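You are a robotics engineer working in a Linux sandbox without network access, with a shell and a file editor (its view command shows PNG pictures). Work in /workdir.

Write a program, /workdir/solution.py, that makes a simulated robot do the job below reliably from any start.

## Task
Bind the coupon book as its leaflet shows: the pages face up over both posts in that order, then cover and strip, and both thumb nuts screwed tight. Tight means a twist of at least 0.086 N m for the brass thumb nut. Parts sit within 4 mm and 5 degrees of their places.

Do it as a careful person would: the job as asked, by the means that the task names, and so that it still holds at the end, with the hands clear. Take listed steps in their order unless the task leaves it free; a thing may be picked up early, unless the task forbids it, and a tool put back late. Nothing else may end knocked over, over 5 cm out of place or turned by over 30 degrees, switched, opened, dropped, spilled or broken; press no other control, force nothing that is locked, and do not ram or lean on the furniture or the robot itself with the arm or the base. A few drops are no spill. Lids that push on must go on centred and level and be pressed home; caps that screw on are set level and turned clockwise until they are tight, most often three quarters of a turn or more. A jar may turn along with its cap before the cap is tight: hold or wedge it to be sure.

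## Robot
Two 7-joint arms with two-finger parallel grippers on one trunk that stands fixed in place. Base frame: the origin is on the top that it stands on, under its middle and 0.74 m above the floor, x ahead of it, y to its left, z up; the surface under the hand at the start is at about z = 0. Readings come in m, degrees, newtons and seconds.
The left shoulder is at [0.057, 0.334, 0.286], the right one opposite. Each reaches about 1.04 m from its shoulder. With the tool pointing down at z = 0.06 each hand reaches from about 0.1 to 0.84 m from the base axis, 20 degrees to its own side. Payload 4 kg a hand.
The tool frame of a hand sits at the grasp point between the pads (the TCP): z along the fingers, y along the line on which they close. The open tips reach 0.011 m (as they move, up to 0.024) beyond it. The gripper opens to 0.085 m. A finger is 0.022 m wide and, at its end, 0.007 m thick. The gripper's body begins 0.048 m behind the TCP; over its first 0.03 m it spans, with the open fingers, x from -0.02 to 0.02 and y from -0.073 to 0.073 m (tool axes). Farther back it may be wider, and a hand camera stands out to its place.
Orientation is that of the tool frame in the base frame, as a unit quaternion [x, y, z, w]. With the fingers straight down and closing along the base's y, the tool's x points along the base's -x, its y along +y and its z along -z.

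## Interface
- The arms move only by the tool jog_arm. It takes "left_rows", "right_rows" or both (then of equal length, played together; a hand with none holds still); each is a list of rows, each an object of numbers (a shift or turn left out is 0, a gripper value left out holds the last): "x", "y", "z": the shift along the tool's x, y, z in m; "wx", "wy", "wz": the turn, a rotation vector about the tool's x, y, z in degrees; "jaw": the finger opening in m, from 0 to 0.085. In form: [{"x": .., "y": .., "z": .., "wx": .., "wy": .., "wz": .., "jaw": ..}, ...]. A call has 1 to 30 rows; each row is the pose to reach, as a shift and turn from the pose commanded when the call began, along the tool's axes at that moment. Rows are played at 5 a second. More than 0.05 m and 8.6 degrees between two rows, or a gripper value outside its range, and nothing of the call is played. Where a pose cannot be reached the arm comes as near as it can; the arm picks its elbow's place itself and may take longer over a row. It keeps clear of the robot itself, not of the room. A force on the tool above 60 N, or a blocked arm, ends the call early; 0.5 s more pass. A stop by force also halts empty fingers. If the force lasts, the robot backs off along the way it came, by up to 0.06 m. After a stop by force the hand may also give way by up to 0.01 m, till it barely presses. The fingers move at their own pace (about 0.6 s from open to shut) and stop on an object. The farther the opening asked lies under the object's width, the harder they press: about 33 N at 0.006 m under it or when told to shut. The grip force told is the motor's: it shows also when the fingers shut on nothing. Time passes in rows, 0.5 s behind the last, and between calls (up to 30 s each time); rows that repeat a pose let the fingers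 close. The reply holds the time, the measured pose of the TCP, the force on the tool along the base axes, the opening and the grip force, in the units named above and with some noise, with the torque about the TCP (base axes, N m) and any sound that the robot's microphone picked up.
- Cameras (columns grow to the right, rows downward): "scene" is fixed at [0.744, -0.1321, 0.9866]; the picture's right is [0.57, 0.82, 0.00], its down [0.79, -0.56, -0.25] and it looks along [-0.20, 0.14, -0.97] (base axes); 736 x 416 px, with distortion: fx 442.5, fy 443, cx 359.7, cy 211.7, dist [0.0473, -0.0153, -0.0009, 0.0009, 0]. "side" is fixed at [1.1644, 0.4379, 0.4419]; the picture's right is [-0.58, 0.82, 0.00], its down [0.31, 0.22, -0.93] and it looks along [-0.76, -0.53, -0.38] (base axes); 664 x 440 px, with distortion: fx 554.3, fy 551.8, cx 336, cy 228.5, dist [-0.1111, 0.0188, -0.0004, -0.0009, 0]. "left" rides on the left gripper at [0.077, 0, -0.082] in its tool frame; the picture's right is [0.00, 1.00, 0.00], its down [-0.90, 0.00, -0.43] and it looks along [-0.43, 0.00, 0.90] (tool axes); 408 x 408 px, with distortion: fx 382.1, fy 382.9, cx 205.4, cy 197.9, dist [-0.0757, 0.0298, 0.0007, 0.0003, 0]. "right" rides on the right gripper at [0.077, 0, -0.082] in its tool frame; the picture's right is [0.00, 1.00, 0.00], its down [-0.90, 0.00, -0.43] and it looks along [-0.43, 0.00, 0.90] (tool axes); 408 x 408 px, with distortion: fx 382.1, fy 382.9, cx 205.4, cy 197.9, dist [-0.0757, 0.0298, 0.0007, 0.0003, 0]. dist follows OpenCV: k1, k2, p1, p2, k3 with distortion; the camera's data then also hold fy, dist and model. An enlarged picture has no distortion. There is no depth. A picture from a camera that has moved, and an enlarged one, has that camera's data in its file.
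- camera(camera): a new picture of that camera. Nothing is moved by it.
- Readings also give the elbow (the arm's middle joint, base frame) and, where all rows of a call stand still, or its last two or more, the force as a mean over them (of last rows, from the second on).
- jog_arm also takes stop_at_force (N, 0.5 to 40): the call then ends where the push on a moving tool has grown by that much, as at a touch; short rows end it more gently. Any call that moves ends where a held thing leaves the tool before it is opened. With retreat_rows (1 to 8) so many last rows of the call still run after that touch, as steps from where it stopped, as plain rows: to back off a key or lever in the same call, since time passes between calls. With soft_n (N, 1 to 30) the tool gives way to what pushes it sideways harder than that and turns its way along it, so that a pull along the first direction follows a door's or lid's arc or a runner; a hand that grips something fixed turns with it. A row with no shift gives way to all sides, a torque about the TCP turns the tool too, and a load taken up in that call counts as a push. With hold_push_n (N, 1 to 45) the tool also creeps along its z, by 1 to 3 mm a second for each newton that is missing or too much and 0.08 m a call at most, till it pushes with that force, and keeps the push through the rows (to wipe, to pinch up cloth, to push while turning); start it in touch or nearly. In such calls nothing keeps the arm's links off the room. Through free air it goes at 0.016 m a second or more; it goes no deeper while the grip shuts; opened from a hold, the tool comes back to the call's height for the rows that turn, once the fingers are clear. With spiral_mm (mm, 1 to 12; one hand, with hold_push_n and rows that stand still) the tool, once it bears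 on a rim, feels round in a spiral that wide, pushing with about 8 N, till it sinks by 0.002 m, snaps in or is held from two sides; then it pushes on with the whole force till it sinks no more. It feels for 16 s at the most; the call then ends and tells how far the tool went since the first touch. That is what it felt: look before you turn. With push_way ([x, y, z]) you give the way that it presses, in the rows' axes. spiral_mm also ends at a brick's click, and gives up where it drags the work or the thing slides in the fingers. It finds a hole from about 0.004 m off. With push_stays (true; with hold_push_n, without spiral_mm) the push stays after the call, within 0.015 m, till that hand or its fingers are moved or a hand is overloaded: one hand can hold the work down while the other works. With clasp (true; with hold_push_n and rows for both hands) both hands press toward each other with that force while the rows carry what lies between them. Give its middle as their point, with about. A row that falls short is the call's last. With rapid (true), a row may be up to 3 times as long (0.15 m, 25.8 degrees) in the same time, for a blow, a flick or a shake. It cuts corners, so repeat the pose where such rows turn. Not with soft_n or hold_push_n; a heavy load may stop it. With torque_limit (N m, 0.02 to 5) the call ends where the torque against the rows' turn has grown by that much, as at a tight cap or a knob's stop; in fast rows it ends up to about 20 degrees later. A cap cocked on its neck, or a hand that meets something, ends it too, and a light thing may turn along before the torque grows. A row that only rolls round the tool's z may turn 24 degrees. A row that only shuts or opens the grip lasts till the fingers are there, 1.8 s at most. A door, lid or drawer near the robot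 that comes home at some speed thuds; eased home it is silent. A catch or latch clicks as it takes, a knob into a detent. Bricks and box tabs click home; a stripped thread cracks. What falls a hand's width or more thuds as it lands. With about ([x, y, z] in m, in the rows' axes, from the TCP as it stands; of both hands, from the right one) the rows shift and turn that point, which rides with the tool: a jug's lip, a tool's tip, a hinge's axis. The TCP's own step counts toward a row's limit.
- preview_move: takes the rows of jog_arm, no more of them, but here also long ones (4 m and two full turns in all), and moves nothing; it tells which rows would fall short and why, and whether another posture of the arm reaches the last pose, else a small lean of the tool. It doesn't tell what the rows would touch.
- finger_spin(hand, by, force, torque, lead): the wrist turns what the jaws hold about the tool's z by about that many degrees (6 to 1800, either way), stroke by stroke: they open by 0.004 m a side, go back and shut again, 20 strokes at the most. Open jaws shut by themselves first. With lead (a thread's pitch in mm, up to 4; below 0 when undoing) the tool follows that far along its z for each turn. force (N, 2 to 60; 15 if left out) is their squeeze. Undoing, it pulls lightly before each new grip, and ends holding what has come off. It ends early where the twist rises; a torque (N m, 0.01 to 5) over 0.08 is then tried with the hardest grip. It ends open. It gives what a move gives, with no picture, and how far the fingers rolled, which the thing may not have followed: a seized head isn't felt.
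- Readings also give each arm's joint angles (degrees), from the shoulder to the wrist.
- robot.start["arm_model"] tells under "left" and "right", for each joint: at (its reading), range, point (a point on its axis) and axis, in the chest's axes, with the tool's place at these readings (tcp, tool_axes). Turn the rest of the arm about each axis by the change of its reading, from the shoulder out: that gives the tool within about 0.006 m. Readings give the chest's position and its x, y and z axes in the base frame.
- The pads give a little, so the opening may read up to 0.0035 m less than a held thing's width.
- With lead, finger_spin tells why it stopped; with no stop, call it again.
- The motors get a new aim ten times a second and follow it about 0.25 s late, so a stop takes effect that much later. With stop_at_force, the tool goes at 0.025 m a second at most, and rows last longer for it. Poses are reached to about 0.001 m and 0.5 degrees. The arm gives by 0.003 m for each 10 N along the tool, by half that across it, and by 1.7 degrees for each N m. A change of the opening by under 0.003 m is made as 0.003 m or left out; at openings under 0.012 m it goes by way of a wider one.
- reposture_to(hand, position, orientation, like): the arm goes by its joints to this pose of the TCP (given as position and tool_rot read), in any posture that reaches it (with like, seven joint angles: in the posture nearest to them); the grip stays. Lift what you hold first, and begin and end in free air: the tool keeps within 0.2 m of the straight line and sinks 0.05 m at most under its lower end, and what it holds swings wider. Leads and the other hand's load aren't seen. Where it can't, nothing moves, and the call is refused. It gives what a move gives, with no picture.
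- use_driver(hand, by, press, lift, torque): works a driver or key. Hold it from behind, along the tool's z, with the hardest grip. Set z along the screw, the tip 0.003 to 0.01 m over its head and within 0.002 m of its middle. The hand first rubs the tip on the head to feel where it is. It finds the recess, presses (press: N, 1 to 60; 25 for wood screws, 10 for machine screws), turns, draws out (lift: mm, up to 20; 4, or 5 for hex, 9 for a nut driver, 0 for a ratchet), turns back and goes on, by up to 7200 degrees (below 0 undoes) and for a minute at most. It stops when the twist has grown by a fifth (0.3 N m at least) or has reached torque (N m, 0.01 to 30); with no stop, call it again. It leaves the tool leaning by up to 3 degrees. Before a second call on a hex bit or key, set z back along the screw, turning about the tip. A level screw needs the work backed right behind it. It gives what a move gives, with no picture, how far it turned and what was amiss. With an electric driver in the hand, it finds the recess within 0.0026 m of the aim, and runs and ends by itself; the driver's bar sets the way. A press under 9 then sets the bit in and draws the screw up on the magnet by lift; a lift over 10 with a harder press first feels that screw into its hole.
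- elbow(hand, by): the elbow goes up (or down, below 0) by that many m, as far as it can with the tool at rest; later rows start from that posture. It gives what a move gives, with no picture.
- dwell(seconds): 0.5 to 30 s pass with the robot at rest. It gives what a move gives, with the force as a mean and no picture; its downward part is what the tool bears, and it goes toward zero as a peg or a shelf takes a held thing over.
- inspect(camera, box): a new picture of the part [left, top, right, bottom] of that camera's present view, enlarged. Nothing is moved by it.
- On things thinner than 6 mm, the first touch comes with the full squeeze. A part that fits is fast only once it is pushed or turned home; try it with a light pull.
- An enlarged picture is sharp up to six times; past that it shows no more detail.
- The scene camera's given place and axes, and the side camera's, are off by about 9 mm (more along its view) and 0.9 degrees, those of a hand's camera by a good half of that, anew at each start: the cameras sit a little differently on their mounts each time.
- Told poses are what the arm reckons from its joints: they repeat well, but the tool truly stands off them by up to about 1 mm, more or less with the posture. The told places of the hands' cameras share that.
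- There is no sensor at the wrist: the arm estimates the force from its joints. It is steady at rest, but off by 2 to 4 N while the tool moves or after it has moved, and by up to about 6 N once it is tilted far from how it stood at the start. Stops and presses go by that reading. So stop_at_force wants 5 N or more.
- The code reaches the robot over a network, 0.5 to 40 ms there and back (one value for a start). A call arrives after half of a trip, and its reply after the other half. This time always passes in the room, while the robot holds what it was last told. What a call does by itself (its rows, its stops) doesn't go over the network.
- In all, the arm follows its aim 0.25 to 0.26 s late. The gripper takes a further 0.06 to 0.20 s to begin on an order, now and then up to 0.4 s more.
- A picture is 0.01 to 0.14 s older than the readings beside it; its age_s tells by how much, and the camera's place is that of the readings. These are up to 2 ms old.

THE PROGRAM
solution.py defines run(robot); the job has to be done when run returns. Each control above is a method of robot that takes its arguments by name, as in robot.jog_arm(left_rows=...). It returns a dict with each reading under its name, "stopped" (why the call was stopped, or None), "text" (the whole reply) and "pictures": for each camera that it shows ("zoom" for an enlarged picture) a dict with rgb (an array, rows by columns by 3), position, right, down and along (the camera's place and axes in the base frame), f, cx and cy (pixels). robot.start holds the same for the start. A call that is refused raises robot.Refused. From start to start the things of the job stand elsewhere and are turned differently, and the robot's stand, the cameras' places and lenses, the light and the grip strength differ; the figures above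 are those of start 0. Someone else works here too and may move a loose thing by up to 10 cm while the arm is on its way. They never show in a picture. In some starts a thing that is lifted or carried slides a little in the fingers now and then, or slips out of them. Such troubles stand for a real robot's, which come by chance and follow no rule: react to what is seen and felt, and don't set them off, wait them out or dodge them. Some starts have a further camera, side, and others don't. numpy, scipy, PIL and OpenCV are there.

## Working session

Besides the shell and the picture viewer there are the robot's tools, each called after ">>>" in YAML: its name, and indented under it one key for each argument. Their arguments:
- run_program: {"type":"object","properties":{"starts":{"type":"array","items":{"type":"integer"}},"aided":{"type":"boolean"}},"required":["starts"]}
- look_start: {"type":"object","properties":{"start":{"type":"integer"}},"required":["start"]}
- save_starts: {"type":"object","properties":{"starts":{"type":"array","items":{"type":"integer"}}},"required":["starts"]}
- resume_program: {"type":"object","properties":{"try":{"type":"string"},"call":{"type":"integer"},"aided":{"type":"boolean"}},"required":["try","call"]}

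Start 0 reads:
time_s: 0.0
left_position: [0.4546, 0.2982, 0.2649]
left_tool_rot: [0.0, 1.0, 0.0, 0.001]
left_force: [0.0, 0.0, 0.0]
left_moment: [0.0, 0.0, 0.0]
left_grip_width: 0.0853
left_gripper_force: 0.0
left_joint angles: [-38.0, 25.3, -61.0, 96.5, 23.2, 72.0, 152.0]
left_elbow: [0.1921, 0.4439, 0.669]
right_position: [0.4386, -0.1375, 0.3405]
right_tool_rot: [0.0, 1.0, 0.0, 0.0]
right_force: [0.0, 0.0, 0.0]
right_moment: [0.0, 0.0, 0.0]
right_grip_width: 0.0853
right_gripper_force: 0.0
right_joint angles: [0.5, 19.5, -37.9, 80.9, 11.9, 83.6, 141.9]
right_elbow: [0.1968, -0.336, 0.6839]
chest position: [0.0001, 0.0001, 0.2858]
chest axes: [[1.0, 0.0, 0.0], [0.0, 1.0, 0.0], [0.0, 0.0, 1.0]]
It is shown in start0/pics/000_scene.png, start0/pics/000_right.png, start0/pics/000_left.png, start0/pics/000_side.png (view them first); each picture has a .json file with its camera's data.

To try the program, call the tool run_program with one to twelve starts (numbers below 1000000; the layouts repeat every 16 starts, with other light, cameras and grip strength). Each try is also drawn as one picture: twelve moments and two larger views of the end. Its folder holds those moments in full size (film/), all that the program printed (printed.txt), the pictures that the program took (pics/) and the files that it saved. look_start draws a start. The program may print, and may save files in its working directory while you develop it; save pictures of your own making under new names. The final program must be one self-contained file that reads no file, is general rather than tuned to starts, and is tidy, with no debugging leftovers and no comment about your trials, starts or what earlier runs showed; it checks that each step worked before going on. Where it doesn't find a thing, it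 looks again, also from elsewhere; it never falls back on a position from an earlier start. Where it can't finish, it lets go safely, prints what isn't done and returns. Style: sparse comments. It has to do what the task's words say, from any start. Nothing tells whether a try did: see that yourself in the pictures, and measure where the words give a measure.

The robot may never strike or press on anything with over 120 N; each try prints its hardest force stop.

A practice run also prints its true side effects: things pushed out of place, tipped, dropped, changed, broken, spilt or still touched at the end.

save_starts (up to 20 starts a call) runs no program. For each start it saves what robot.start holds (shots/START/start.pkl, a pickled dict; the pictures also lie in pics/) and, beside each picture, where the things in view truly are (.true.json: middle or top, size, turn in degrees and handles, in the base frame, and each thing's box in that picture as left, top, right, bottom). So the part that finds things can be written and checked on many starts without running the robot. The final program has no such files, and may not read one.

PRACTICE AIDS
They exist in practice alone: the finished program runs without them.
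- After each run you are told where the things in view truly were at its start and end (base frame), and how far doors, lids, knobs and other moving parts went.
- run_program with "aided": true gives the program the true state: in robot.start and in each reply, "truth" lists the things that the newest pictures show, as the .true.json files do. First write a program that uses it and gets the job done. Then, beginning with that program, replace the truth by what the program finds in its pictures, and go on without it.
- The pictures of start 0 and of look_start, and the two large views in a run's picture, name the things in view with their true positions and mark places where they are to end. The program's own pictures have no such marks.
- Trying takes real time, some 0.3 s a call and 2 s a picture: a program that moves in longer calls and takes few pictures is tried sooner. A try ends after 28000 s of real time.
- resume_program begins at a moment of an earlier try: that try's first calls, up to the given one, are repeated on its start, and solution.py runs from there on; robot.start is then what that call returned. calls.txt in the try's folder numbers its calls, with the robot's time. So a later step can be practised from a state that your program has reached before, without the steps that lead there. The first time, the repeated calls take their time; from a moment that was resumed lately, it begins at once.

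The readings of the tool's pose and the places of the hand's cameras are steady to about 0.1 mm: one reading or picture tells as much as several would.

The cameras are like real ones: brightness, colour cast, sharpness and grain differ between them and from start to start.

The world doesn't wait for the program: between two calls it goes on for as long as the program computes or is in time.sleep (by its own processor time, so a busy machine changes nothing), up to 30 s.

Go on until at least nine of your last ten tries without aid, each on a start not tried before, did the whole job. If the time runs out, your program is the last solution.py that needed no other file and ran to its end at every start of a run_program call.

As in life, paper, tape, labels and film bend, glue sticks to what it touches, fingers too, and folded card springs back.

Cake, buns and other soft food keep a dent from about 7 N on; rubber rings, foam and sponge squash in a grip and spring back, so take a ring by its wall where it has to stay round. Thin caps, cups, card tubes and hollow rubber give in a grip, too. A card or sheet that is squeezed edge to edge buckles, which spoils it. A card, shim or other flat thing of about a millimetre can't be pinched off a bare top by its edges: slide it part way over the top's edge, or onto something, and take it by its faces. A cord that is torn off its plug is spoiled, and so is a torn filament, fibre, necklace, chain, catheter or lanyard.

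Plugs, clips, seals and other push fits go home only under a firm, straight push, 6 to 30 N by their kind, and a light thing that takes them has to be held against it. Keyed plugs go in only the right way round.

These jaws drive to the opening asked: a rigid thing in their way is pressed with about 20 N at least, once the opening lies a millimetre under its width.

```bash
cd /workdir; ls -laR . | head -60; cat start0/pics/*.json | head -150
```

```text
.:
total 16
drwxr-xr-x  4 agent agent 4096 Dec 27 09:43 .
drwxr-xr-x 22 root  root  4096 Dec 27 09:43 ..
drwxr-xr-x  2 agent agent 4096 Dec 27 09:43 pics
drwxr-xr-x  3 agent agent 4096 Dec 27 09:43 start0

./pics:
total 8
drwxr-xr-x 2 agent agent 4096 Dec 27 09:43 .
drwxr-xr-x 4 agent agent 4096 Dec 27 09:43 ..

./start0:
total 12
drwxr-xr-x 3 agent agent 4096 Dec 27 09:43 .
drwxr-xr-x 4 agent agent 4096 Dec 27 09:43 ..
drwxr-xr-x 2 agent agent 4096 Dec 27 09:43 pics

./start0/pics:
total 1492
drwxr-xr-x 2 agent agent   4096 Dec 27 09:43 .
drwxr-xr-x 3 agent agent   4096 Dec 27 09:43 ..
-rw-r--r-- 1 agent agent    274 Jan  1  1970 000_left.json
-rw-r--r-- 1 agent agent 227372 Jan  1  1970 000_left.png
-rw-r--r-- 1 agent agent    267 Jan  1  1970 000_right.json
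-rw-r--r-- 1 agent agent 277713 Jan  1  1970 000_right.png
-rw-r--r-- 1 agent agent    276 Jan  1  1970 000_scene.json
-rw-r--r-- 1 agent agent 506944 Jan  1  1970 000_scene.png
-rw-r--r-- 1 agent agent    277 Jan  1  1970 000_side.json
-rw-r--r-- 1 agent agent 485893 Jan  1  1970 000_side.png
{"position": [0.3777, 0.2978, 0.3468], "right": [-0.0003, 1.0, 0.0008], "down": [0.9017, -0.0001, 0.4324], "along": [0.4324, 0.0007, -0.9017], "f": 382.1, "cx": 205.4, "cy": 197.9, "fy": 382.9, "dist": [-0.0757, 0.0298, 0.0007, 0.0003, 0], "model": "radial", "age_s": 0.041}{"position": [0.3616, -0.1377, 0.4217], "right": [-0.0, 1.0, 0.0001], "down": [0.9023, -0.0, 0.431], "along": [0.431, 0.0001, -0.9023], "f": 382.1, "cx": 205.4, "cy": 197.9, "fy": 382.9, "dist": [-0.0757, 0.0298, 0.0007, 0.0003, 0], "model": "radial", "age_s": 0.032}{"position": [0.744, -0.1321, 0.9866], "right": [0.5732, 0.8194, 0.0], "down": [0.7936, -0.5552, -0.2487], "along": [-0.2038, 0.1426, -0.9686], "f": 442.5, "cx": 359.7, "cy": 211.7, "fy": 443.0, "dist": [0.0473, -0.0153, -0.0009, 0.0009, 0], "model": "radial", "age_s": 0.096}{"position": [1.1644, 0.4379, 0.4419], "right": [-0.5766, 0.8171, 0.0], "down": [0.3065, 0.2163, -0.927], "along": [-0.7574, -0.5345, -0.3751], "f": 554.3, "cx": 336.0, "cy": 228.5, "fy": 551.8, "dist": [-0.1111, 0.0188, -0.0004, -0.0009, 0], "model": "radial", "age_s": 0.043}
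```

View /workdir/start0/pics/000_scene.png

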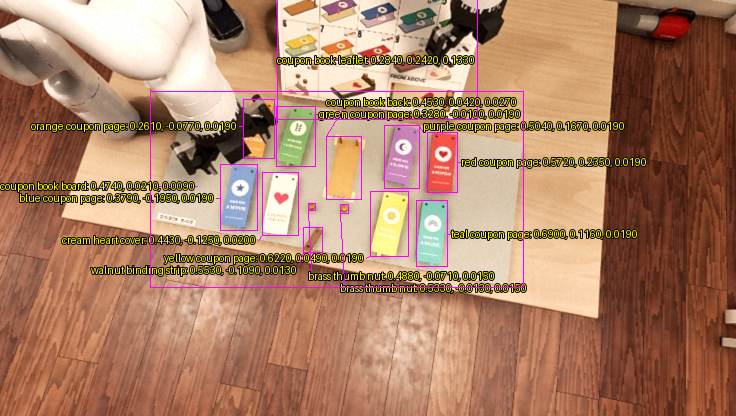

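View /workdir/start0/pics/000_right.png

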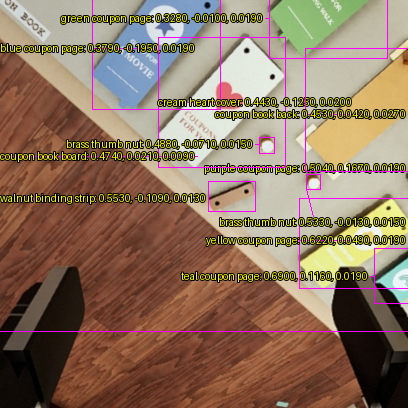

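View /workdir/start0/pics/000_left.png

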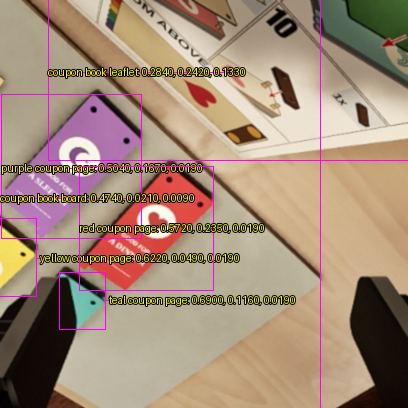

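View /workdir/start0/pics/000_side.png

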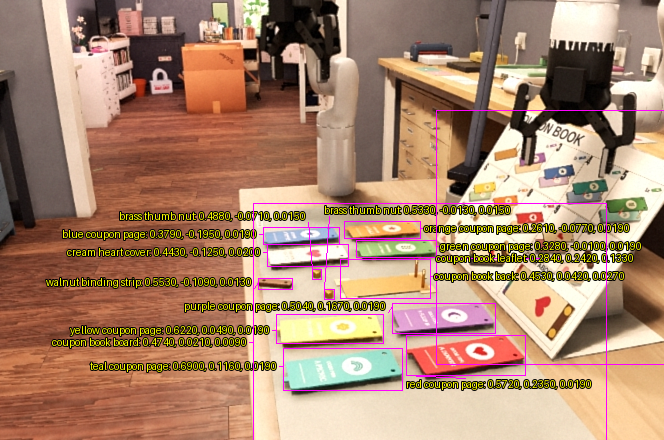

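>>> save_starts:
  starts: [0,1,2,3,4,5,6,7,8,9,10,11,12,13,14,15]

```text
shots/0: start.pkl, pics/000_scene.true.json, pics/000_right.true.json, pics/000_left.true.json, pics/000_side.true.json
shots/1: start.pkl, pics/000_scene.true.json, pics/000_right.true.json, pics/000_left.true.json, pics/000_side.true.json
shots/2: start.pkl, pics/000_scene.true.json, pics/000_right.true.json, pics/000_left.true.json, pics/000_side.true.json
shots/3: start.pkl, pics/000_scene.true.json, pics/000_right.true.json, pics/000_left.true.json, pics/000_side.true.json
shots/4: start.pkl, pics/000_scene.true.json, pics/000_right.true.json, pics/000_left.true.json, pics/000_side.true.json
shots/5: start.pkl, pics/000_scene.true.json, pics/000_right.true.json, pics/000_left.true.json, pics/000_side.true.json
shots/6: start.pkl, pics/000_scene.true.json, pics/000_right.true.json, pics/000_left.true.json, pics/000_side.true.json
shots/7: start.pkl, pics/000_scene.true.json, pics/000_right.true.json, pics/000_left.true.json, pics/000_side.true.json
shots/8: start.pkl, pics/000_scene.true.json, pics/000_right.true.json, pics/000_left.true.json, pics/000_side.true.json
shots/9: start.pkl, pics/000_scene.true.json, pics/000_right.true.json, pics/000_left.true.json, pics/000_side.true.json
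shots/10: start.pkl, pics/000_scene.true.json, pics/000_right.true.json, pics/000_left.true.json, pics/000_side.true.json
shots/11: start.pkl, pics/000_scene.true.json, pics/000_right.true.json, pics/000_left.true.json, pics/000_side.true.json
shots/12: start.pkl, pics/000_scene.true.json, pics/000_right.true.json, pics/000_left.true.json, pics/000_side.true.json
shots/13: start.pkl, pics/000_scene.true.json, pics/000_right.true.json, pics/000_left.true.json, pics/000_side.true.json
shots/14: start.pkl, pics/000_scene.true.json, pics/000_right.true.json, pics/000_left.true.json, pics/000_side.true.json
shots/15: start.pkl, pics/000_scene.true.json, pics/000_right.true.json, pics/000_left.true.json, pics/000_side.true.json
```

```bash
cd /workdir; ls -R shots/0 shots/1; cat shots/0/pics/000_scene.true.json; python3 -c "
import pickle
d=pickle.load(open('shots/0/start.pkl','rb'))
for k,v in d.items():
    if k=='pictures':
        for c,p in v.items(): print(c,{a:(b.shape if hasattr(b,'shape') else b) for a,b in p.items()})
    else: print(k,v)
"; nproc; free -g; python3 -c "import cv2,scipy,numpy,sys;print(cv2.__version__,scipy.__version__,numpy.__version__,sys.version)"; pip list 2>/dev/null
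```

```text
shots/0:
pics
start.pkl

shots/0/pics:
000_left.json
000_left.png
000_left.true.json
000_right.json
000_right.png
000_right.true.json
000_scene.json
000_scene.png
000_scene.true.json
000_side.json
000_side.png
000_side.true.json

shots/1:
pics
start.pkl

shots/1/pics:
000_left.json
000_left.png
000_left.true.json
000_right.json
000_right.png
000_right.true.json
000_scene.json
000_scene.png
000_scene.true.json
000_side.json
000_side.png
000_side.true.json
{"time_s": 0.0, "things": [{"name": "purple coupon page", "centre": [0.504, 0.167, 0.019], "size": [0.056, 0.147, 0.002], "yaw": 43.0, "tilt": 0, "foot_top_z": [0.018, 0.02], "box": [384, 125, 419, 188]}, {"name": "blue coupon page", "centre": [0.379, -0.195, 0.019], "size": [0.056, 0.147, 0.002], "yaw": 48.0, "tilt": 0, "foot_top_z": [0.018, 0.02], "box": [220, 164, 257, 230]}, {"name": "teal coupon page", "centre": [0.69, 0.116, 0.019], "size": [0.056, 0.147, 0.002], "yaw": 47.0, "tilt": 0, "foot_top_z": [0.018, 0.02], "box": [416, 200, 447, 266]}, {"name": "green coupon page", "centre": [0.328, -0.01, 0.019], "size": [0.056, 0.147, 0.002], "yaw": 42.0, "tilt": 0, "foot_top_z": [0.018, 0.02], "box": [276, 106, 315, 166]}, {"name": "yellow coupon page", "centre": [0.622, 0.049, 0.019], "size": [0.056, 0.147, 0.002], "yaw": 42.0, "tilt": 0, "foot_top_z": [0.018, 0.02], "box": [370, 191, 408, 256]}, {"name": "orange coupon page", "centre": [0.261, -0.077, 0.019], "size": [0.056, 0.147, 0.002], "yaw": 47.0, "tilt": 0, "foot_top_z": [0.018, 0.02], "box": [243, 99, 274, 158]}, {"name": "red coupon page", "centre": [0.572, 0.235, 0.019], "size": [0.056, 0.147, 0.002], "yaw": 48.0, "tilt": 0, "foot_top_z": [0.018, 0.02], "box": [427, 132, 457, 192]}, {"name": "cream heart cover", "centre": [0.443, -0.125, 0.02], "size":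 [0.056, 0.14, 0.003], "yaw": 47.0, "tilt": 0, "foot_top_z": [0.018, 0.021], "box": [262, 172, 298, 235]}, {"name": "walnut binding strip", "centre": [0.553, -0.109, 0.013], "size": [0.056, 0.016, 0.008], "yaw": -66.0, "tilt": 0, "foot_top_z": [0.009, 0.017], "box": [303, 227, 322, 252]}, {"name": "brass thumb nut", "centre": [0.488, -0.071, 0.015], "size": [0.015, 0.015, 0.012], "yaw": 95.0, "tilt": 0, "foot_top_z": [0.009, 0.021], "box": [308, 203, 315, 210]}, {"name": "brass thumb nut", "centre": [0.533, -0.013, 0.015], "size": [0.015, 0.015, 0.012], "yaw": -31.0, "tilt": 0, "foot_top_z": [0.009, 0.021], "box": [340, 204, 348, 213]}, {"name": "coupon book leaflet", "centre": [0.284, 0.242, 0.133], "size": [0.42, 0.193, 0.265], "yaw": 47.0, "tilt": 0, "foot_top_z": [0.0, 0.265], "box": [277, -2, 477, 119]}, {"name": "coupon book back", "centre": [0.453, 0.042, 0.027], "size": [0.056, 0.14, 0.036], "yaw": 45.0, "tilt": 0, "foot_top_z": [0.009, 0.045], "box": [326, 136, 361, 199]}, {"name": "coupon book board", "centre": [0.474, 0.021, 0.009], "size": [0.8, 0.34, 0.018], "yaw": 45.0, "tilt": 0, "foot_top_z": [0.0, 0.018], "box": [150, 91, 523, 287]}]}stopped None
text time_s: 0.0
left_position: [0.4546, 0.2982, 0.2649]
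left_tool_rot: [0.0, 1.0, 0.0, 0.001]
left_force: [0.0, 0.0, 0.0]
left_moment: [0.0, 0.0, 0.0]
left_grip_width: 0.0853
left_gripper_force: 0.0
left_joint angles: [-38.0, 25.3, -61.0, 96.5, 23.2, 72.0, 152.0]
left_elbow: [0.1921, 0.4439, 0.669]
right_position: [0.4386, -0.1375, 0.3405]
right_tool_rot: [0.0, 1.0, 0.0, 0.0]
right_force: [0.0, 0.0, 0.0]
right_moment: [0.0, 0.0, 0.0]
right_grip_width: 0.0853
right_gripper_force: 0.0
right_joint angles: [0.5, 19.5, -37.9, 80.9, 11.9, 83.6, 141.9]
right_elbow: [0.1968, -0.336, 0.6839]
chest position: [0.0001, 0.0001, 0.2858]
chest axes: [[1.0, 0.0, 0.0], [0.0, 1.0, 0.0], [0.0, 0.0, 1.0]]
time_s 0.0
left_position [0.4546, 0.2982, 0.2649]
left_tool_rot [0.0, 1.0, 0.0, 0.001]
left_force [0.0, 0.0, 0.0]
left_moment [0.0, 0.0, 0.0]
left_grip_width 0.0853
left_gripper_force 0.0
left_joint angles [-38.0, 25.3, -61.0, 96.5, 23.2, 72.0, 152.0]
left_elbow [0.1921, 0.4439, 0.669]
right_position [0.4386, -0.1375, 0.3405]
right_tool_rot [0.0, 1.0, 0.0, 0.0]
right_force [0.0, 0.0, 0.0]
right_moment [0.0, 0.0, 0.0]
right_grip_width 0.0853
right_gripper_force 0.0
right_joint angles [0.5, 19.5, -37.9, 80.9, 11.9, 83.6, 141.9]
right_elbow [0.1968, -0.336, 0.6839]
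chest position [0.0001, 0.0001, 0.2858]
chest axes [[1.0, 0.0, 0.0], [0.0, 1.0, 0.0], [0.0, 0.0, 1.0]]
scene {'position': (3,), 'right': (3,), 'down': (3,), 'along': (3,), 'f': 442.5, 'cx': 359.7, 'cy': 211.7, 'fy': 443.0, 'dist': (5,), 'model': 'radial', 'age_s': 0.096, 'rgb': (416, 736, 3)}
right {'position': (3,), 'right': (3,), 'down': (3,), 'along': (3,), 'f': 382.1, 'cx': 205.4, 'cy': 197.9, 'fy': 382.9, 'dist': (5,), 'model': 'radial', 'age_s': 0.032, 'rgb': (408, 408, 3)}
left {'position': (3,), 'right': (3,), 'down': (3,), 'along': (3,), 'f': 382.1, 'cx': 205.4, 'cy': 197.9, 'fy': 382.9, 'dist': (5,), 'model': 'radial', 'age_s': 0.041, 'rgb': (408, 408, 3)}
side {'position': (3,), 'right': (3,), 'down': (3,), 'along': (3,), 'f': 554.3, 'cx': 336.0, 'cy': 228.5, 'fy': 551.8, 'dist': (5,), 'model': 'radial', 'age_s': 0.043, 'rgb': (440, 664, 3)}
arm_model {'left': {'at': [-38.0, 25.26, -61.0, 96.49, 23.16, 72.02, 152.0], 'range': [[-175.0, 175.0], [-126.0, 126.0], [-175.0, 175.0], [2.0, 145.0], [-175.0, 175.0], [-117.0, 117.0], [-175.0, 175.0]], 'point': [[0.06, 0.33, -0.1283], [0.0567, 0.3342, 0.0], [0.1235, 0.3945, 0.1903], [0.1922, 0.4443, 0.3829], [0.3653, 0.3457, 0.3212], [0.4542, 0.2983, 0.2886], [0.4544, 0.2982, 0.1211]], 'axis': [[0.0, 0.0, -1.0], [-0.6157, 0.788, 0.0], [0.3362, 0.2627, 0.9044], [0.3248, 0.8691, -0.3732], [0.8404, -0.4462, -0.3078], [0.4693, 0.8831, 0.0011], [0.0015, 0.0005, -1.0]], 'slides': [False, False, False, False, False, False, False], 'tcp': [0.4546, 0.2983, -0.0209], 'tool_axes': [[-1.0, -0.0003, -0.0015], [-0.0003, 1.0, 0.0005], [0.0015, 0.0005, -1.0]]}, 'right': {'at': [0.49, 19.5, -37.89, 80.94, 11.9, 83.58, 141.91], 'range': [[-175.0, 175.0], [-126.0, 126.0], [-175.0, 175.0], [2.0, 145.0], [-175.0, 175.0], [-117.0, 117.0], [-175.0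, 175.0]], 'point': [[0.06, -0.33, -0.1283], [0.06, -0.3354, 0.0], [0.1303, -0.3412, 0.1983], [0.1968, -0.3356, 0.398], [0.3561, -0.2028, 0.376], [0.4388, -0.1377, 0.3641], [0.4387, -0.1375, 0.1967]], 'axis': [[0.0, 0.0, 1.0], [-0.0085, 1.0, 0.0], [-0.3339, -0.0028, -0.9426], [-0.5855, 0.7843, 0.205], [-0.782, -0.6131, 0.1118], [-0.617, 0.787, 0.0002], [0.0001, -0.0002, 1.0]], 'slides': [False, False, False, False, False, False, False], 'tcp': [0.4387, -0.1375, 0.0546], 'tool_axes': [[-1.0, -0.0002, 0.0001], [-0.0002, 1.0, 0.0002], [-0.0001, 0.0002, -1.0]]}}
2
               total        used        free      shared  buff/cache   available
Mem:               3           0           3           0           0           3
Swap:              0           0           0
4.12.0 1.16.1 2.3.5 3.13.15 (main, Aug  5 2026, 12:25:43) [GCC 15.3.0]
```

```bash
cd /workdir; cat > mont.py <<'E'
import pickle,cv2,numpy as np,sys
for cam,cols in (('scene',2),):
  for b in range(2):
    ims=[]
    for s in range(8*b,8*b+8):
        d=pickle.load(open(f'shots/{s}/start.pkl','rb'))
        im=d['pictures'][cam]['rgb'][:,:,::-1].copy()
        im=cv2.resize(im,(736,416))
        cv2.putText(im,str(s),(5,25),0,0.8,(0,255,0),2)
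        ims.append(im)
    cv2.imwrite(f'm_{cam}{b}.png',np.vstack([np.hstack(ims[i:i+2]) for i in range(0,8,2)]))
E
python3 mont.py; python3 - <<'E'
import json,pickle
for s in range(16):
    d=pickle.load(open(f'/workdir/shots/{s}/start.pkl','rb'))
    t=json.load(open(f'/workdir/shots/{s}/pics/000_scene.true.json'))['things']
    print(s,{c:(p['rgb'].shape,p['f']) for c,p in d['pictures'].items()},d['pictures']['scene']['position'],d['left_position'],d['right_position'],d['chest position'])
    for x in t: print('   ',x['name'],x['centre'],x['size'],x['yaw'],x['tilt'])
E
```

```text
0 {'scene': ((416, 736, 3), 442.5), 'right': ((408, 408, 3), 382.1), 'left': ((408, 408, 3), 382.1), 'side': ((440, 664, 3), 554.3)} [ 0.744  -0.1321  0.9866] [0.4546, 0.2982, 0.2649] [0.4386, -0.1375, 0.3405] [0.0001, 0.0001, 0.2858]
    purple coupon page [0.504, 0.167, 0.019] [0.056, 0.147, 0.002] 43.0 0
    blue coupon page [0.379, -0.195, 0.019] [0.056, 0.147, 0.002] 48.0 0
    teal coupon page [0.69, 0.116, 0.019] [0.056, 0.147, 0.002] 47.0 0
    green coupon page [0.328, -0.01, 0.019] [0.056, 0.147, 0.002] 42.0 0
    yellow coupon page [0.622, 0.049, 0.019] [0.056, 0.147, 0.002] 42.0 0
    orange coupon page [0.261, -0.077, 0.019] [0.056, 0.147, 0.002] 47.0 0
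    red coupon page [0.572, 0.235, 0.019] [0.056, 0.147, 0.002] 48.0 0
    cream heart cover [0.443, -0.125, 0.02] [0.056, 0.14, 0.003] 47.0 0
    walnut binding strip [0.553, -0.109, 0.013] [0.056, 0.016, 0.008] -66.0 0
    brass thumb nut [0.488, -0.071, 0.015] [0.015, 0.015, 0.012] 95.0 0
    brass thumb nut [0.533, -0.013, 0.015] [0.015, 0.015, 0.012] -31.0 0
    coupon book leaflet [0.284, 0.242, 0.133] [0.42, 0.193, 0.265] 47.0 0
    coupon book back [0.453, 0.042, 0.027] [0.056, 0.14, 0.036] 45.0 0
    coupon book board [0.474, 0.021, 0.009] [0.8, 0.34, 0.018] 45.0 0
1 {'scene': ((416, 736, 3), 473.6), 'right': ((408, 408, 3), 382.1), 'left': ((408, 408, 3), 382.1), 'side': ((440, 664, 3), 541.0)} [ 0.5564 -0.1256  0.9818] [0.3757, 0.2637, 0.3509] [0.4992, -0.3357, 0.2445] [-0.0, 0.0002, 0.2857]
    purple coupon page [0.504, 0.167, 0.019] [0.056, 0.147, 0.002] 43.0 0
    blue coupon page [0.379, -0.195, 0.019] [0.056, 0.147, 0.002] 48.0 0
    teal coupon page [0.69, 0.116, 0.019] [0.056, 0.147, 0.002] 47.0 0
    green coupon page [0.328, -0.01, 0.019] [0.056, 0.147, 0.002] 42.0 0
    yellow coupon page [0.622, 0.049, 0.019] [0.056, 0.147, 0.002] 42.0 0
    orange coupon page [0.261, -0.077, 0.019] [0.056, 0.147, 0.002] 47.0 0
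    red coupon page [0.572, 0.235, 0.019] [0.056, 0.147, 0.002] 48.0 0
    cream heart cover [0.443, -0.125, 0.02] [0.056, 0.14, 0.003] 47.0 0
    walnut binding strip [0.512, -0.059, 0.013] [0.056, 0.016, 0.008] -113.0 0
    brass thumb nut [0.583, -0.002, 0.015] [0.015, 0.015, 0.012] 11.0 0
    brass thumb nut [0.576, -0.088, 0.015] [0.015, 0.015, 0.012] 144.0 0
    coupon book leaflet [0.233, 0.245, 0.133] [0.42, 0.193, 0.265] 45.0 0
    coupon book back [0.453, 0.042, 0.027] [0.056, 0.14, 0.036] 45.0 0
    coupon book board [0.474, 0.021, 0.009] [0.8, 0.34, 0.018] 45.0 0
2 {'scene': ((416, 736, 3), 476.2), 'right': ((408, 408, 3), 382.1), 'left': ((408, 408, 3), 382.1), 'side': ((440, 664, 3), 554.3)} [0.7318 0.2904 1.0279] [0.4719, 0.4548, 0.2748] [0.3759, 0.015, 0.3298] [0.0002, 0.0, 0.2857]
    purple coupon page [0.389, 0.225, 0.019] [0.056, 0.147, 0.002] 88.0 0
    blue coupon page [0.555, -0.12, 0.019] [0.056, 0.147, 0.002] 93.0 0
    teal coupon page [0.556, 0.32, 0.019] [0.056, 0.147, 0.002] 92.0 0
    green coupon page [0.388, -0.025, 0.019] [0.056, 0.147, 0.002] 87.0 0
    yellow coupon page [0.556, 0.225, 0.019] [0.056, 0.147, 0.002] 87.0 0
    orange coupon page [0.388, -0.12, 0.019] [0.056, 0.147, 0.002] 92.0 0
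    red coupon page [0.389, 0.32, 0.019] [0.056, 0.147, 0.002] 93.0 0
    cream heart cover [0.552, -0.025, 0.02] [0.056, 0.14, 0.003] 92.0 0
    walnut binding strip [0.628, 0.089, 0.013] [0.056, 0.016, 0.008] 73.0 0
    brass thumb nut [0.543, 0.127, 0.015] [0.015, 0.015, 0.012] -4.0 0
    brass thumb nut [0.564, 0.41, 0.015] [0.015, 0.015, 0.012] 165.0 0
    coupon book leaflet [0.176, 0.037, 0.133] [0.42, 0.193, 0.265] 95.0 0
    coupon book back [0.44, 0.1, 0.027] [0.056, 0.14, 0.036] 90.0 0
    coupon book board [0.47, 0.1, 0.009] [0.8, 0.34, 0.018] 90.0 0
3 {'scene': ((416, 736, 3), 425.0), 'right': ((408, 408, 3), 382.1), 'left': ((408, 408, 3), 382.1), 'side': ((440, 664, 3), 554.3)} [0.7464 0.3245 0.9486] [0.413, 0.3531, 0.3002] [0.3765, -0.0024, 0.32] [0.0001, 0.0, 0.2857]
    purple coupon page [0.389, 0.225, 0.019] [0.056, 0.147, 0.002] 88.0 0
    blue coupon page [0.555, -0.12, 0.019] [0.056, 0.147, 0.002] 93.0 0
    teal coupon page [0.556, 0.32, 0.019] [0.056, 0.147, 0.002] 92.0 0
    green coupon page [0.388, -0.025, 0.019] [0.056, 0.147, 0.002] 87.0 0
    yellow coupon page [0.556, 0.225, 0.019] [0.056, 0.147, 0.002] 87.0 0
    orange coupon page [0.388, -0.12, 0.019] [0.056, 0.147, 0.002] 92.0 0
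    red coupon page [0.389, 0.32, 0.019] [0.056, 0.147, 0.002] 93.0 0
    cream heart cover [0.552, -0.025, 0.02] [0.056, 0.14, 0.003] 92.0 0
    walnut binding strip [0.583, 0.083, 0.013] [0.056, 0.016, 0.008] 164.0 0
    brass thumb nut [0.623, 0.035, 0.015] [0.015, 0.015, 0.012] 10.0 0
    brass thumb nut [0.557, 0.165, 0.015] [0.015, 0.015, 0.012] 35.0 0
    coupon book leaflet [0.174, 0.023, 0.133] [0.42, 0.193, 0.265] 96.0 0
    coupon book back [0.44, 0.1, 0.027] [0.056, 0.14, 0.036] 90.0 0
    coupon book board [0.47, 0.1, 0.009] [0.8, 0.34, 0.018] 90.0 0
4 {'scene': ((416, 736, 3), 491.3), 'right': ((408, 408, 3), 382.1), 'left': ((408, 408, 3), 382.1), 'side': ((440, 664, 3), 554.3)} [ 0.8213 -0.0644  0.9518] [0.379, 0.2605, 0.3434] [0.3687, -0.0753, 0.3516] [0.0002, -0.0002, 0.2858]
    purple coupon page [0.328, 0.01, 0.019] [0.056, 0.147, 0.002] 133.0 0
    blue coupon page [0.69, -0.116, 0.019] [0.056, 0.147, 0.002] 138.0 0
    teal coupon page [0.379, 0.195, 0.019] [0.056, 0.147, 0.002] 137.0 0
    green coupon page [0.505, -0.167, 0.019] [0.056, 0.147, 0.002] 132.0 0
    yellow coupon page [0.446, 0.128, 0.019] [0.056, 0.147, 0.002] 132.0 0
    orange coupon page [0.572, -0.234, 0.019] [0.056, 0.147, 0.002] 137.0 0
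    red coupon page [0.26, 0.077, 0.019] [0.056, 0.147, 0.002] 138.0 0
    cream heart cover [0.62, -0.051, 0.02] [0.056, 0.14, 0.003] 137.0 0
    walnut binding strip [0.566, 0.033, 0.013] [0.056, 0.016, 0.008] 59.0 0
    brass thumb nut [0.553, 0.099, 0.015] [0.015, 0.015, 0.012] -169.0 0
    brass thumb nut [0.695, 0.011, 0.006] [0.015, 0.015, 0.012] 146.0 0
    coupon book leaflet [0.241, -0.183, 0.133] [0.42, 0.193, 0.265] 135.0 0
    coupon book back [0.453, -0.042, 0.027] [0.056, 0.14, 0.036] 135.0 0
    coupon book board [0.474, -0.021, 0.009] [0.8, 0.34, 0.018] 135.0 0
5 {'scene': ((416, 736, 3), 412.9), 'right': ((408, 408, 3), 382.1), 'left': ((408, 408, 3), 382.1), 'side': ((440, 664, 3), 554.3)} [ 0.7532 -0.0563  0.9824] [0.4803, 0.2535, 0.3005] [0.439, -0.1373, 0.291] [0.0, 0.0, 0.2859]
    purple coupon page [0.504, 0.167, 0.019] [0.056, 0.147, 0.002] 43.0 0
    blue coupon page [0.379, -0.195, 0.019] [0.056, 0.147, 0.002] 48.0 0
    teal coupon page [0.69, 0.116, 0.019] [0.056, 0.147, 0.002] 47.0 0
    green coupon page [0.328, -0.01, 0.019] [0.056, 0.147, 0.002] 42.0 0
    yellow coupon page [0.622, 0.049, 0.019] [0.056, 0.147, 0.002] 42.0 0
    orange coupon page [0.261, -0.077, 0.019] [0.056, 0.147, 0.002] 47.0 0
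    red coupon page [0.572, 0.235, 0.019] [0.056, 0.147, 0.002] 48.0 0
    cream heart cover [0.443, -0.125, 0.02] [0.056, 0.14, 0.003] 47.0 0
    walnut binding strip [0.601, -0.104, 0.008] [0.056, 0.016, 0.008] 48.0 40
    brass thumb nut [0.383, -0.281, 0.015] [0.015, 0.015, 0.012] -104.0 0
    brass thumb nut [0.462, -0.068, 0.015] [0.015, 0.015, 0.012] 109.0 0
    coupon book leaflet [0.269, 0.238, 0.133] [0.42, 0.193, 0.265] 48.0 0
    coupon book board [0.474, 0.021, 0.009] [0.8, 0.34, 0.018] 45.0 0
    coupon book back [0.453, 0.042, 0.027] [0.056, 0.14, 0.036] 45.0 0
6 {'scene': ((416, 736, 3), 394.5), 'right': ((408, 408, 3), 382.1), 'left': ((408, 408, 3), 382.1), 'side': ((440, 664, 3), 554.3)} [ 0.7347 -0.0455  0.9756] [0.4717, 0.2693, 0.2761] [0.4414, -0.1292, 0.2846] [-0.0, -0.0001, 0.2858]
    purple coupon page [0.504, 0.167, 0.019] [0.056, 0.147, 0.002] 43.0 0
    blue coupon page [0.379, -0.195, 0.019] [0.056, 0.147, 0.002] 48.0 0
    teal coupon page [0.69, 0.116, 0.019] [0.056, 0.147, 0.002] 47.0 0
    green coupon page [0.328, -0.01, 0.019] [0.056, 0.147, 0.002] 42.0 0
    yellow coupon page [0.622, 0.049, 0.019] [0.056, 0.147, 0.002] 42.0 0
    orange coupon page [0.261, -0.077, 0.019] [0.056, 0.147, 0.002] 47.0 0
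    red coupon page [0.572, 0.235, 0.019] [0.056, 0.147, 0.002] 48.0 0
    cream heart cover [0.443, -0.125, 0.02] [0.056, 0.14, 0.003] 47.0 0
    walnut binding strip [0.511, -0.05, 0.013] [0.056, 0.016, 0.008] -121.0 0
    brass thumb nut [0.581, 0.0, 0.015] [0.015, 0.015, 0.012] -134.0 0
    brass thumb nut [0.547, -0.132, 0.015] [0.015, 0.015, 0.012] -14.0 0
    coupon book leaflet [0.238, 0.19, 0.133] [0.42, 0.193, 0.265] 44.0 0
    coupon book board [0.474, 0.021, 0.009] [0.8, 0.34, 0.018] 45.0 0
    coupon book back [0.453, 0.042, 0.027] [0.056, 0.14, 0.036] 45.0 0
7 {'scene': ((416, 736, 3), 465.1), 'right': ((408, 408, 3), 382.1), 'left': ((408, 408, 3), 382.1), 'side': ((440, 664, 3), 551.3)} [0.7663 0.0207 0.967 ] [0.4109, 0.2051, 0.3311] [0.4497, -0.0943, 0.308] [-0.0001, 0.0, 0.2855]
    purple coupon page [0.328, 0.009, 0.019] [0.056, 0.147, 0.002] 133.0 0
    blue coupon page [0.69, -0.116, 0.019] [0.056, 0.147, 0.002] 138.0 0
    teal coupon page [0.379, 0.195, 0.019] [0.056, 0.147, 0.002] 137.0 0
    green coupon page [0.505, -0.167, 0.019] [0.056, 0.147, 0.002] 132.0 0
    yellow coupon page [0.446, 0.127, 0.019] [0.056, 0.147, 0.002] 132.0 0
    orange coupon page [0.572, -0.234, 0.019] [0.056, 0.147, 0.002] 137.0 0
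    red coupon page [0.26, 0.077, 0.019] [0.056, 0.147, 0.002] 138.0 0
    cream heart cover [0.62, -0.052, 0.02] [0.056, 0.14, 0.003] 137.0 0
    walnut binding strip [0.528, 0.085, 0.013] [0.056, 0.016, 0.008] 83.0 0
    brass thumb nut [0.762, -0.12, 0.015] [0.015, 0.015, 0.012] -37.0 0
    brass thumb nut [0.573, -0.019, 0.015] [0.015, 0.015, 0.012] 95.0 0
    coupon book back [0.453, -0.042, 0.027] [0.056, 0.14, 0.036] 135.0 0
    coupon book board [0.474, -0.021, 0.009] [0.8, 0.34, 0.018] 135.0 0
    coupon book leaflet [0.26, -0.226, 0.133] [0.42, 0.193, 0.265] 133.0 0
8 {'scene': ((416, 736, 3), 488.9), 'right': ((408, 408, 3), 382.1), 'left': ((408, 408, 3), 382.1), 'side': ((440, 664, 3), 554.3)} [0.8293 0.1856 0.9909] [0.4398, 0.447, 0.2572] [0.3757, 0.0155, 0.3405] [0.0001, -0.0001, 0.2857]
    purple coupon page [0.389, 0.225, 0.019] [0.056, 0.147, 0.002] 88.0 0
    blue coupon page [0.555, -0.12, 0.019] [0.056, 0.147, 0.002] 93.0 0
    teal coupon page [0.556, 0.32, 0.019] [0.056, 0.147, 0.002] 92.0 0
    green coupon page [0.388, -0.025, 0.019] [0.056, 0.147, 0.002] 87.0 0
    yellow coupon page [0.556, 0.225, 0.019] [0.056, 0.147, 0.002] 87.0 0
    orange coupon page [0.388, -0.12, 0.019] [0.056, 0.147, 0.002] 92.0 0
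    red coupon page [0.389, 0.32, 0.019] [0.056, 0.147, 0.002] 93.0 0
    cream heart cover [0.552, -0.025, 0.02] [0.056, 0.14, 0.003] 92.0 0
    walnut binding strip [0.59, 0.046, 0.013] [0.056, 0.016, 0.008] -41.0 0
    brass thumb nut [0.529, 0.052, 0.015] [0.015, 0.015, 0.012] 95.0 0
    brass thumb nut [0.653, 0.213, 0.006] [0.015, 0.015, 0.012] 167.0 0
    coupon book leaflet [0.17, 0.034, 0.133] [0.42, 0.193, 0.265] 89.0 0
    coupon book back [0.44, 0.1, 0.027] [0.056, 0.14, 0.036] 90.0 0
    coupon book board [0.47, 0.1, 0.009] [0.8, 0.34, 0.018] 90.0 0
9 {'scene': ((416, 736, 3), 505.5), 'right': ((408, 408, 3), 382.1), 'left': ((408, 408, 3), 382.1), 'side': ((440, 664, 3), 553.8)} [0.7348 0.1703 1.0384] [0.4555, 0.5282, 0.2452] [0.3748, -0.0324, 0.3115] [-0.0002, -0.0, 0.2859]
    purple coupon page [0.389, 0.225, 0.019] [0.056, 0.147, 0.002] 88.0 0
    blue coupon page [0.555, -0.12, 0.019] [0.056, 0.147, 0.002] 93.0 0
    teal coupon page [0.556, 0.32, 0.019] [0.056, 0.147, 0.002] 92.0 0
    green coupon page [0.388, -0.025, 0.019] [0.056, 0.147, 0.002] 87.0 0
    yellow coupon page [0.556, 0.225, 0.019] [0.056, 0.147, 0.002] 87.0 0
    orange coupon page [0.388, -0.12, 0.019] [0.056, 0.147, 0.002] 92.0 0
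    red coupon page [0.389, 0.32, 0.019] [0.056, 0.147, 0.002] 93.0 0
    cream heart cover [0.552, -0.025, 0.02] [0.056, 0.14, 0.003] 92.0 0
    walnut binding strip [0.56, 0.159, 0.013] [0.056, 0.016, 0.008] -25.0 0
    brass thumb nut [0.573, 0.108, 0.015] [0.015, 0.015, 0.012] 1.0 0
    brass thumb nut [0.532, 0.054, 0.015] [0.015, 0.015, 0.012] -99.0 0
    coupon book leaflet [0.156, 0.03, 0.133] [0.42, 0.193, 0.265] 90.0 0
    coupon book back [0.44, 0.1, 0.027] [0.056, 0.14, 0.036] 90.0 0
    coupon book board [0.47, 0.1, 0.009] [0.8, 0.34, 0.018] 90.0 0
10 {'scene': ((416, 736, 3), 467.3), 'right': ((408, 408, 3), 382.1), 'left': ((408, 408, 3), 382.1), 'side': ((440, 664, 3), 554.3)} [ 0.5022 -0.1675  1.0069] [0.4101, 0.2076, 0.3454] [0.4989, -0.335, 0.2435] [-0.0001, -0.0, 0.286]
    purple coupon page [0.504, 0.167, 0.019] [0.056, 0.147, 0.002] 43.0 0
    blue coupon page [0.379, -0.195, 0.019] [0.056, 0.147, 0.002] 48.0 0
    teal coupon page [0.69, 0.116, 0.019] [0.056, 0.147, 0.002] 47.0 0
    green coupon page [0.328, -0.01, 0.019] [0.056, 0.147, 0.002] 42.0 0
    yellow coupon page [0.622, 0.049, 0.019] [0.056, 0.147, 0.002] 42.0 0
    orange coupon page [0.261, -0.077, 0.019] [0.056, 0.147, 0.002] 47.0 0
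    red coupon page [0.572, 0.235, 0.019] [0.056, 0.147, 0.002] 48.0 0
    cream heart cover [0.443, -0.125, 0.02] [0.056, 0.14, 0.003] 47.0 0
    walnut binding strip [0.549, -0.141, 0.013] [0.056, 0.016, 0.008] 153.0 0
    brass thumb nut [0.602, -0.035, 0.015] [0.015, 0.015, 0.012] -38.0 0
    brass thumb nut [0.606, -0.102, 0.007] [0.015, 0.015, 0.012] 42.0 90
    coupon book leaflet [0.222, 0.252, 0.133] [0.42, 0.193, 0.265] 45.0 0
    coupon book back [0.453, 0.042, 0.027] [0.056, 0.14, 0.036] 45.0 0
    coupon book board [0.474, 0.021, 0.009] [0.8, 0.34, 0.018] 45.0 0
11 {'scene': ((416, 736, 3), 499.4), 'right': ((408, 408, 3), 382.1), 'left': ((408, 408, 3), 382.1), 'side': ((440, 664, 3), 554.3)} [ 0.818  -0.0337  0.9501] [0.4506, 0.304, 0.2504] [0.3738, -0.0443, 0.2976] [0.0001, -0.0001, 0.2856]
    purple coupon page [0.292, 0.045, 0.019] [0.056, 0.147, 0.002] 133.0 0
    blue coupon page [0.654, -0.081, 0.019] [0.056, 0.147, 0.002] 138.0 0
    teal coupon page [0.343, 0.23, 0.019] [0.056, 0.147, 0.002] 137.0 0
    green coupon page [0.469, -0.132, 0.019] [0.056, 0.147, 0.002] 132.0 0
    yellow coupon page [0.411, 0.163, 0.019] [0.056, 0.147, 0.002] 132.0 0
    orange coupon page [0.536, -0.199, 0.019] [0.056, 0.147, 0.002] 137.0 0
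    red coupon page [0.225, 0.112, 0.019] [0.056, 0.147, 0.002] 138.0 0
    cream heart cover [0.585, -0.016, 0.02] [0.056, 0.14, 0.003] 137.0 0
    walnut binding strip [0.549, 0.117, 0.013] [0.056, 0.016, 0.008] -10.0 0
    brass thumb nut [0.526, 0.037, 0.015] [0.015, 0.015, 0.012] -109.0 0
    brass thumb nut [0.495, 0.052, 0.015] [0.015, 0.015, 0.012] -96.0 0
    coupon book back [0.417, -0.007, 0.027] [0.056, 0.14, 0.036] 135.0 0
    coupon book leaflet [0.23, -0.192, 0.133] [0.42, 0.193, 0.265] 139.0 0
    coupon book board [0.438, 0.014, 0.009] [0.8, 0.34, 0.018] 135.0 0
12 {'scene': ((416, 736, 3), 487.8), 'right': ((408, 408, 3), 382.1), 'left': ((408, 408, 3), 382.1), 'side': ((440, 664, 3), 554.3)} [ 0.7471 -0.203   0.9912] [0.4225, 0.1813, 0.2687] [0.4334, -0.1535, 0.3007] [-0.0, -0.0, 0.2856]
    purple coupon page [0.388, 0.025, 0.019] [0.056, 0.147, 0.002] 88.0 0
    blue coupon page [0.555, -0.32, 0.019] [0.056, 0.147, 0.002] 93.0 0
    teal coupon page [0.555, 0.12, 0.019] [0.056, 0.147, 0.002] 92.0 0
    green coupon page [0.388, -0.225, 0.019] [0.056, 0.147, 0.002] 87.0 0
    yellow coupon page [0.555, 0.025, 0.019] [0.056, 0.147, 0.002] 87.0 0
    orange coupon page [0.388, -0.32, 0.019] [0.056, 0.147, 0.002] 92.0 0
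    red coupon page [0.388, 0.12, 0.019] [0.056, 0.147, 0.002] 93.0 0
    cream heart cover [0.552, -0.225, 0.02] [0.056, 0.14, 0.003] 92.0 0
    walnut binding strip [0.617, -0.042, 0.013] [0.056, 0.016, 0.008] -8.0 0
    brass thumb nut [0.621, -0.392, 0.015] [0.015, 0.015, 0.012] -2.0 0
    brass thumb nut [0.543, -0.158, 0.015] [0.015, 0.015, 0.012] -108.0 0
    coupon book back [0.44, -0.1, 0.027] [0.056, 0.14, 0.036] 90.0 0
    coupon book board [0.47, -0.1, 0.009] [0.8, 0.34, 0.018] 90.0 0
    coupon book leaflet [0.176, -0.063, 0.133] [0.42, 0.193, 0.265] 90.0 0
13 {'scene': ((416, 736, 3), 398.3), 'right': ((408, 408, 3), 382.1), 'left': ((408, 408, 3), 382.1), 'side': ((440, 664, 3), 554.3)} [ 0.7934 -0.0599  0.9242] [0.4137, 0.2008, 0.3464] [0.435, -0.1495, 0.306] [-0.0001, 0.0001, 0.2859]
    purple coupon page [0.504, 0.167, 0.019] [0.056, 0.147, 0.002] 43.0 0
    blue coupon page [0.379, -0.195, 0.019] [0.056, 0.147, 0.002] 48.0 0
    teal coupon page [0.69, 0.116, 0.019] [0.056, 0.147, 0.002] 47.0 0
    green coupon page [0.328, -0.01, 0.019] [0.056, 0.147, 0.002] 42.0 0
    yellow coupon page [0.622, 0.049, 0.019] [0.056, 0.147, 0.002] 42.0 0
    orange coupon page [0.261, -0.077, 0.019] [0.056, 0.147, 0.002] 47.0 0
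    red coupon page [0.572, 0.235, 0.019] [0.056, 0.147, 0.002] 48.0 0
    cream heart cover [0.443, -0.125, 0.02] [0.056, 0.14, 0.003] 47.0 0
    walnut binding strip [0.515, -0.065, 0.013] [0.056, 0.016, 0.008] -123.0 0
    brass thumb nut [0.294, -0.231, 0.015] [0.015, 0.015, 0.012] 116.0 0
    brass thumb nut [0.578, -0.081, 0.015] [0.015, 0.015, 0.012] 41.0 0
    coupon book leaflet [0.275, 0.237, 0.133] [0.42, 0.193, 0.265] 40.0 0
    coupon book board [0.474, 0.021, 0.009] [0.8, 0.34, 0.018] 45.0 0
    coupon book back [0.453, 0.042, 0.027] [0.056, 0.14, 0.036] 45.0 0
14 {'scene': ((416, 736, 3), 393.7), 'right': ((408, 408, 3), 382.1), 'left': ((408, 408, 3), 382.1), 'side': ((440, 664, 3), 550.5)} [ 0.7764 -0.0498  0.949 ] [0.3773, 0.263, 0.3371] [0.442, -0.1274, 0.2896] [0.0002, -0.0001, 0.2858]
    purple coupon page [0.504, 0.167, 0.019] [0.056, 0.147, 0.002] 43.0 0
    blue coupon page [0.379, -0.195, 0.019] [0.056, 0.147, 0.002] 48.0 0
    teal coupon page [0.69, 0.116, 0.019] [0.056, 0.147, 0.002] 47.0 0
    green coupon page [0.328, -0.01, 0.019] [0.056, 0.147, 0.002] 42.0 0
    yellow coupon page [0.622, 0.049, 0.019] [0.056, 0.147, 0.002] 42.0 0
    orange coupon page [0.261, -0.077, 0.019] [0.056, 0.147, 0.002] 47.0 0
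    red coupon page [0.572, 0.235, 0.019] [0.056, 0.147, 0.002] 48.0 0
    cream heart cover [0.443, -0.125, 0.02] [0.056, 0.14, 0.003] 47.0 0
    walnut binding strip [0.503, -0.081, 0.013] [0.056, 0.016, 0.008] -140.0 0
    brass thumb nut [0.634, -0.054, 0.015] [0.015, 0.015, 0.012] -11.0 0
    brass thumb nut [0.576, -0.078, 0.015] [0.015, 0.015, 0.012] 130.0 0
    coupon book leaflet [0.256, 0.222, 0.133] [0.42, 0.193, 0.265] 48.0 0
    coupon book board [0.474, 0.021, 0.009] [0.8, 0.34, 0.018] 45.0 0
    coupon book back [0.453, 0.042, 0.027] [0.056, 0.14, 0.036] 45.0 0
15 {'scene': ((416, 736, 3), 454.6), 'right': ((408, 408, 3), 382.1), 'left': ((408, 408, 3), 382.1), 'side': ((440, 664, 3), 554.3)} [0.8237 0.0259 1.0052] [0.4638, 0.4218, 0.3455] [0.3759, 0.0016, 0.2858] [-0.0001, -0.0001, 0.2858]
    purple coupon page [0.389, 0.225, 0.019] [0.056, 0.147, 0.002] 88.0 0
    blue coupon page [0.555, -0.12, 0.019] [0.056, 0.147, 0.002] 93.0 0
    teal coupon page [0.556, 0.32, 0.019] [0.056, 0.147, 0.002] 92.0 0
    green coupon page [0.388, -0.025, 0.019] [0.056, 0.147, 0.002] 87.0 0
    yellow coupon page [0.556, 0.225, 0.019] [0.056, 0.147, 0.002] 87.0 0
    orange coupon page [0.388, -0.12, 0.019] [0.056, 0.147, 0.002] 92.0 0
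    red coupon page [0.389, 0.32, 0.019] [0.056, 0.147, 0.002] 93.0 0
    cream heart cover [0.552, -0.025, 0.02] [0.056, 0.14, 0.003] 92.0 0
    walnut binding strip [0.657, 0.073, 0.008] [0.056, 0.016, 0.008] -85.0 90
    brass thumb nut [0.656, -0.011, 0.007] [0.015, 0.015, 0.012] 86.0 90
    brass thumb nut [0.57, 0.168, 0.015] [0.015, 0.015, 0.012] -98.0 0
    coupon book leaflet [0.178, 0.017, 0.133] [0.42, 0.193, 0.265] 94.0 0
    coupon book back [0.44, 0.1, 0.027] [0.056, 0.14, 0.036] 90.0 0
    coupon book board [0.47, 0.1, 0.009] [0.8, 0.34, 0.018] 90.0 0
```

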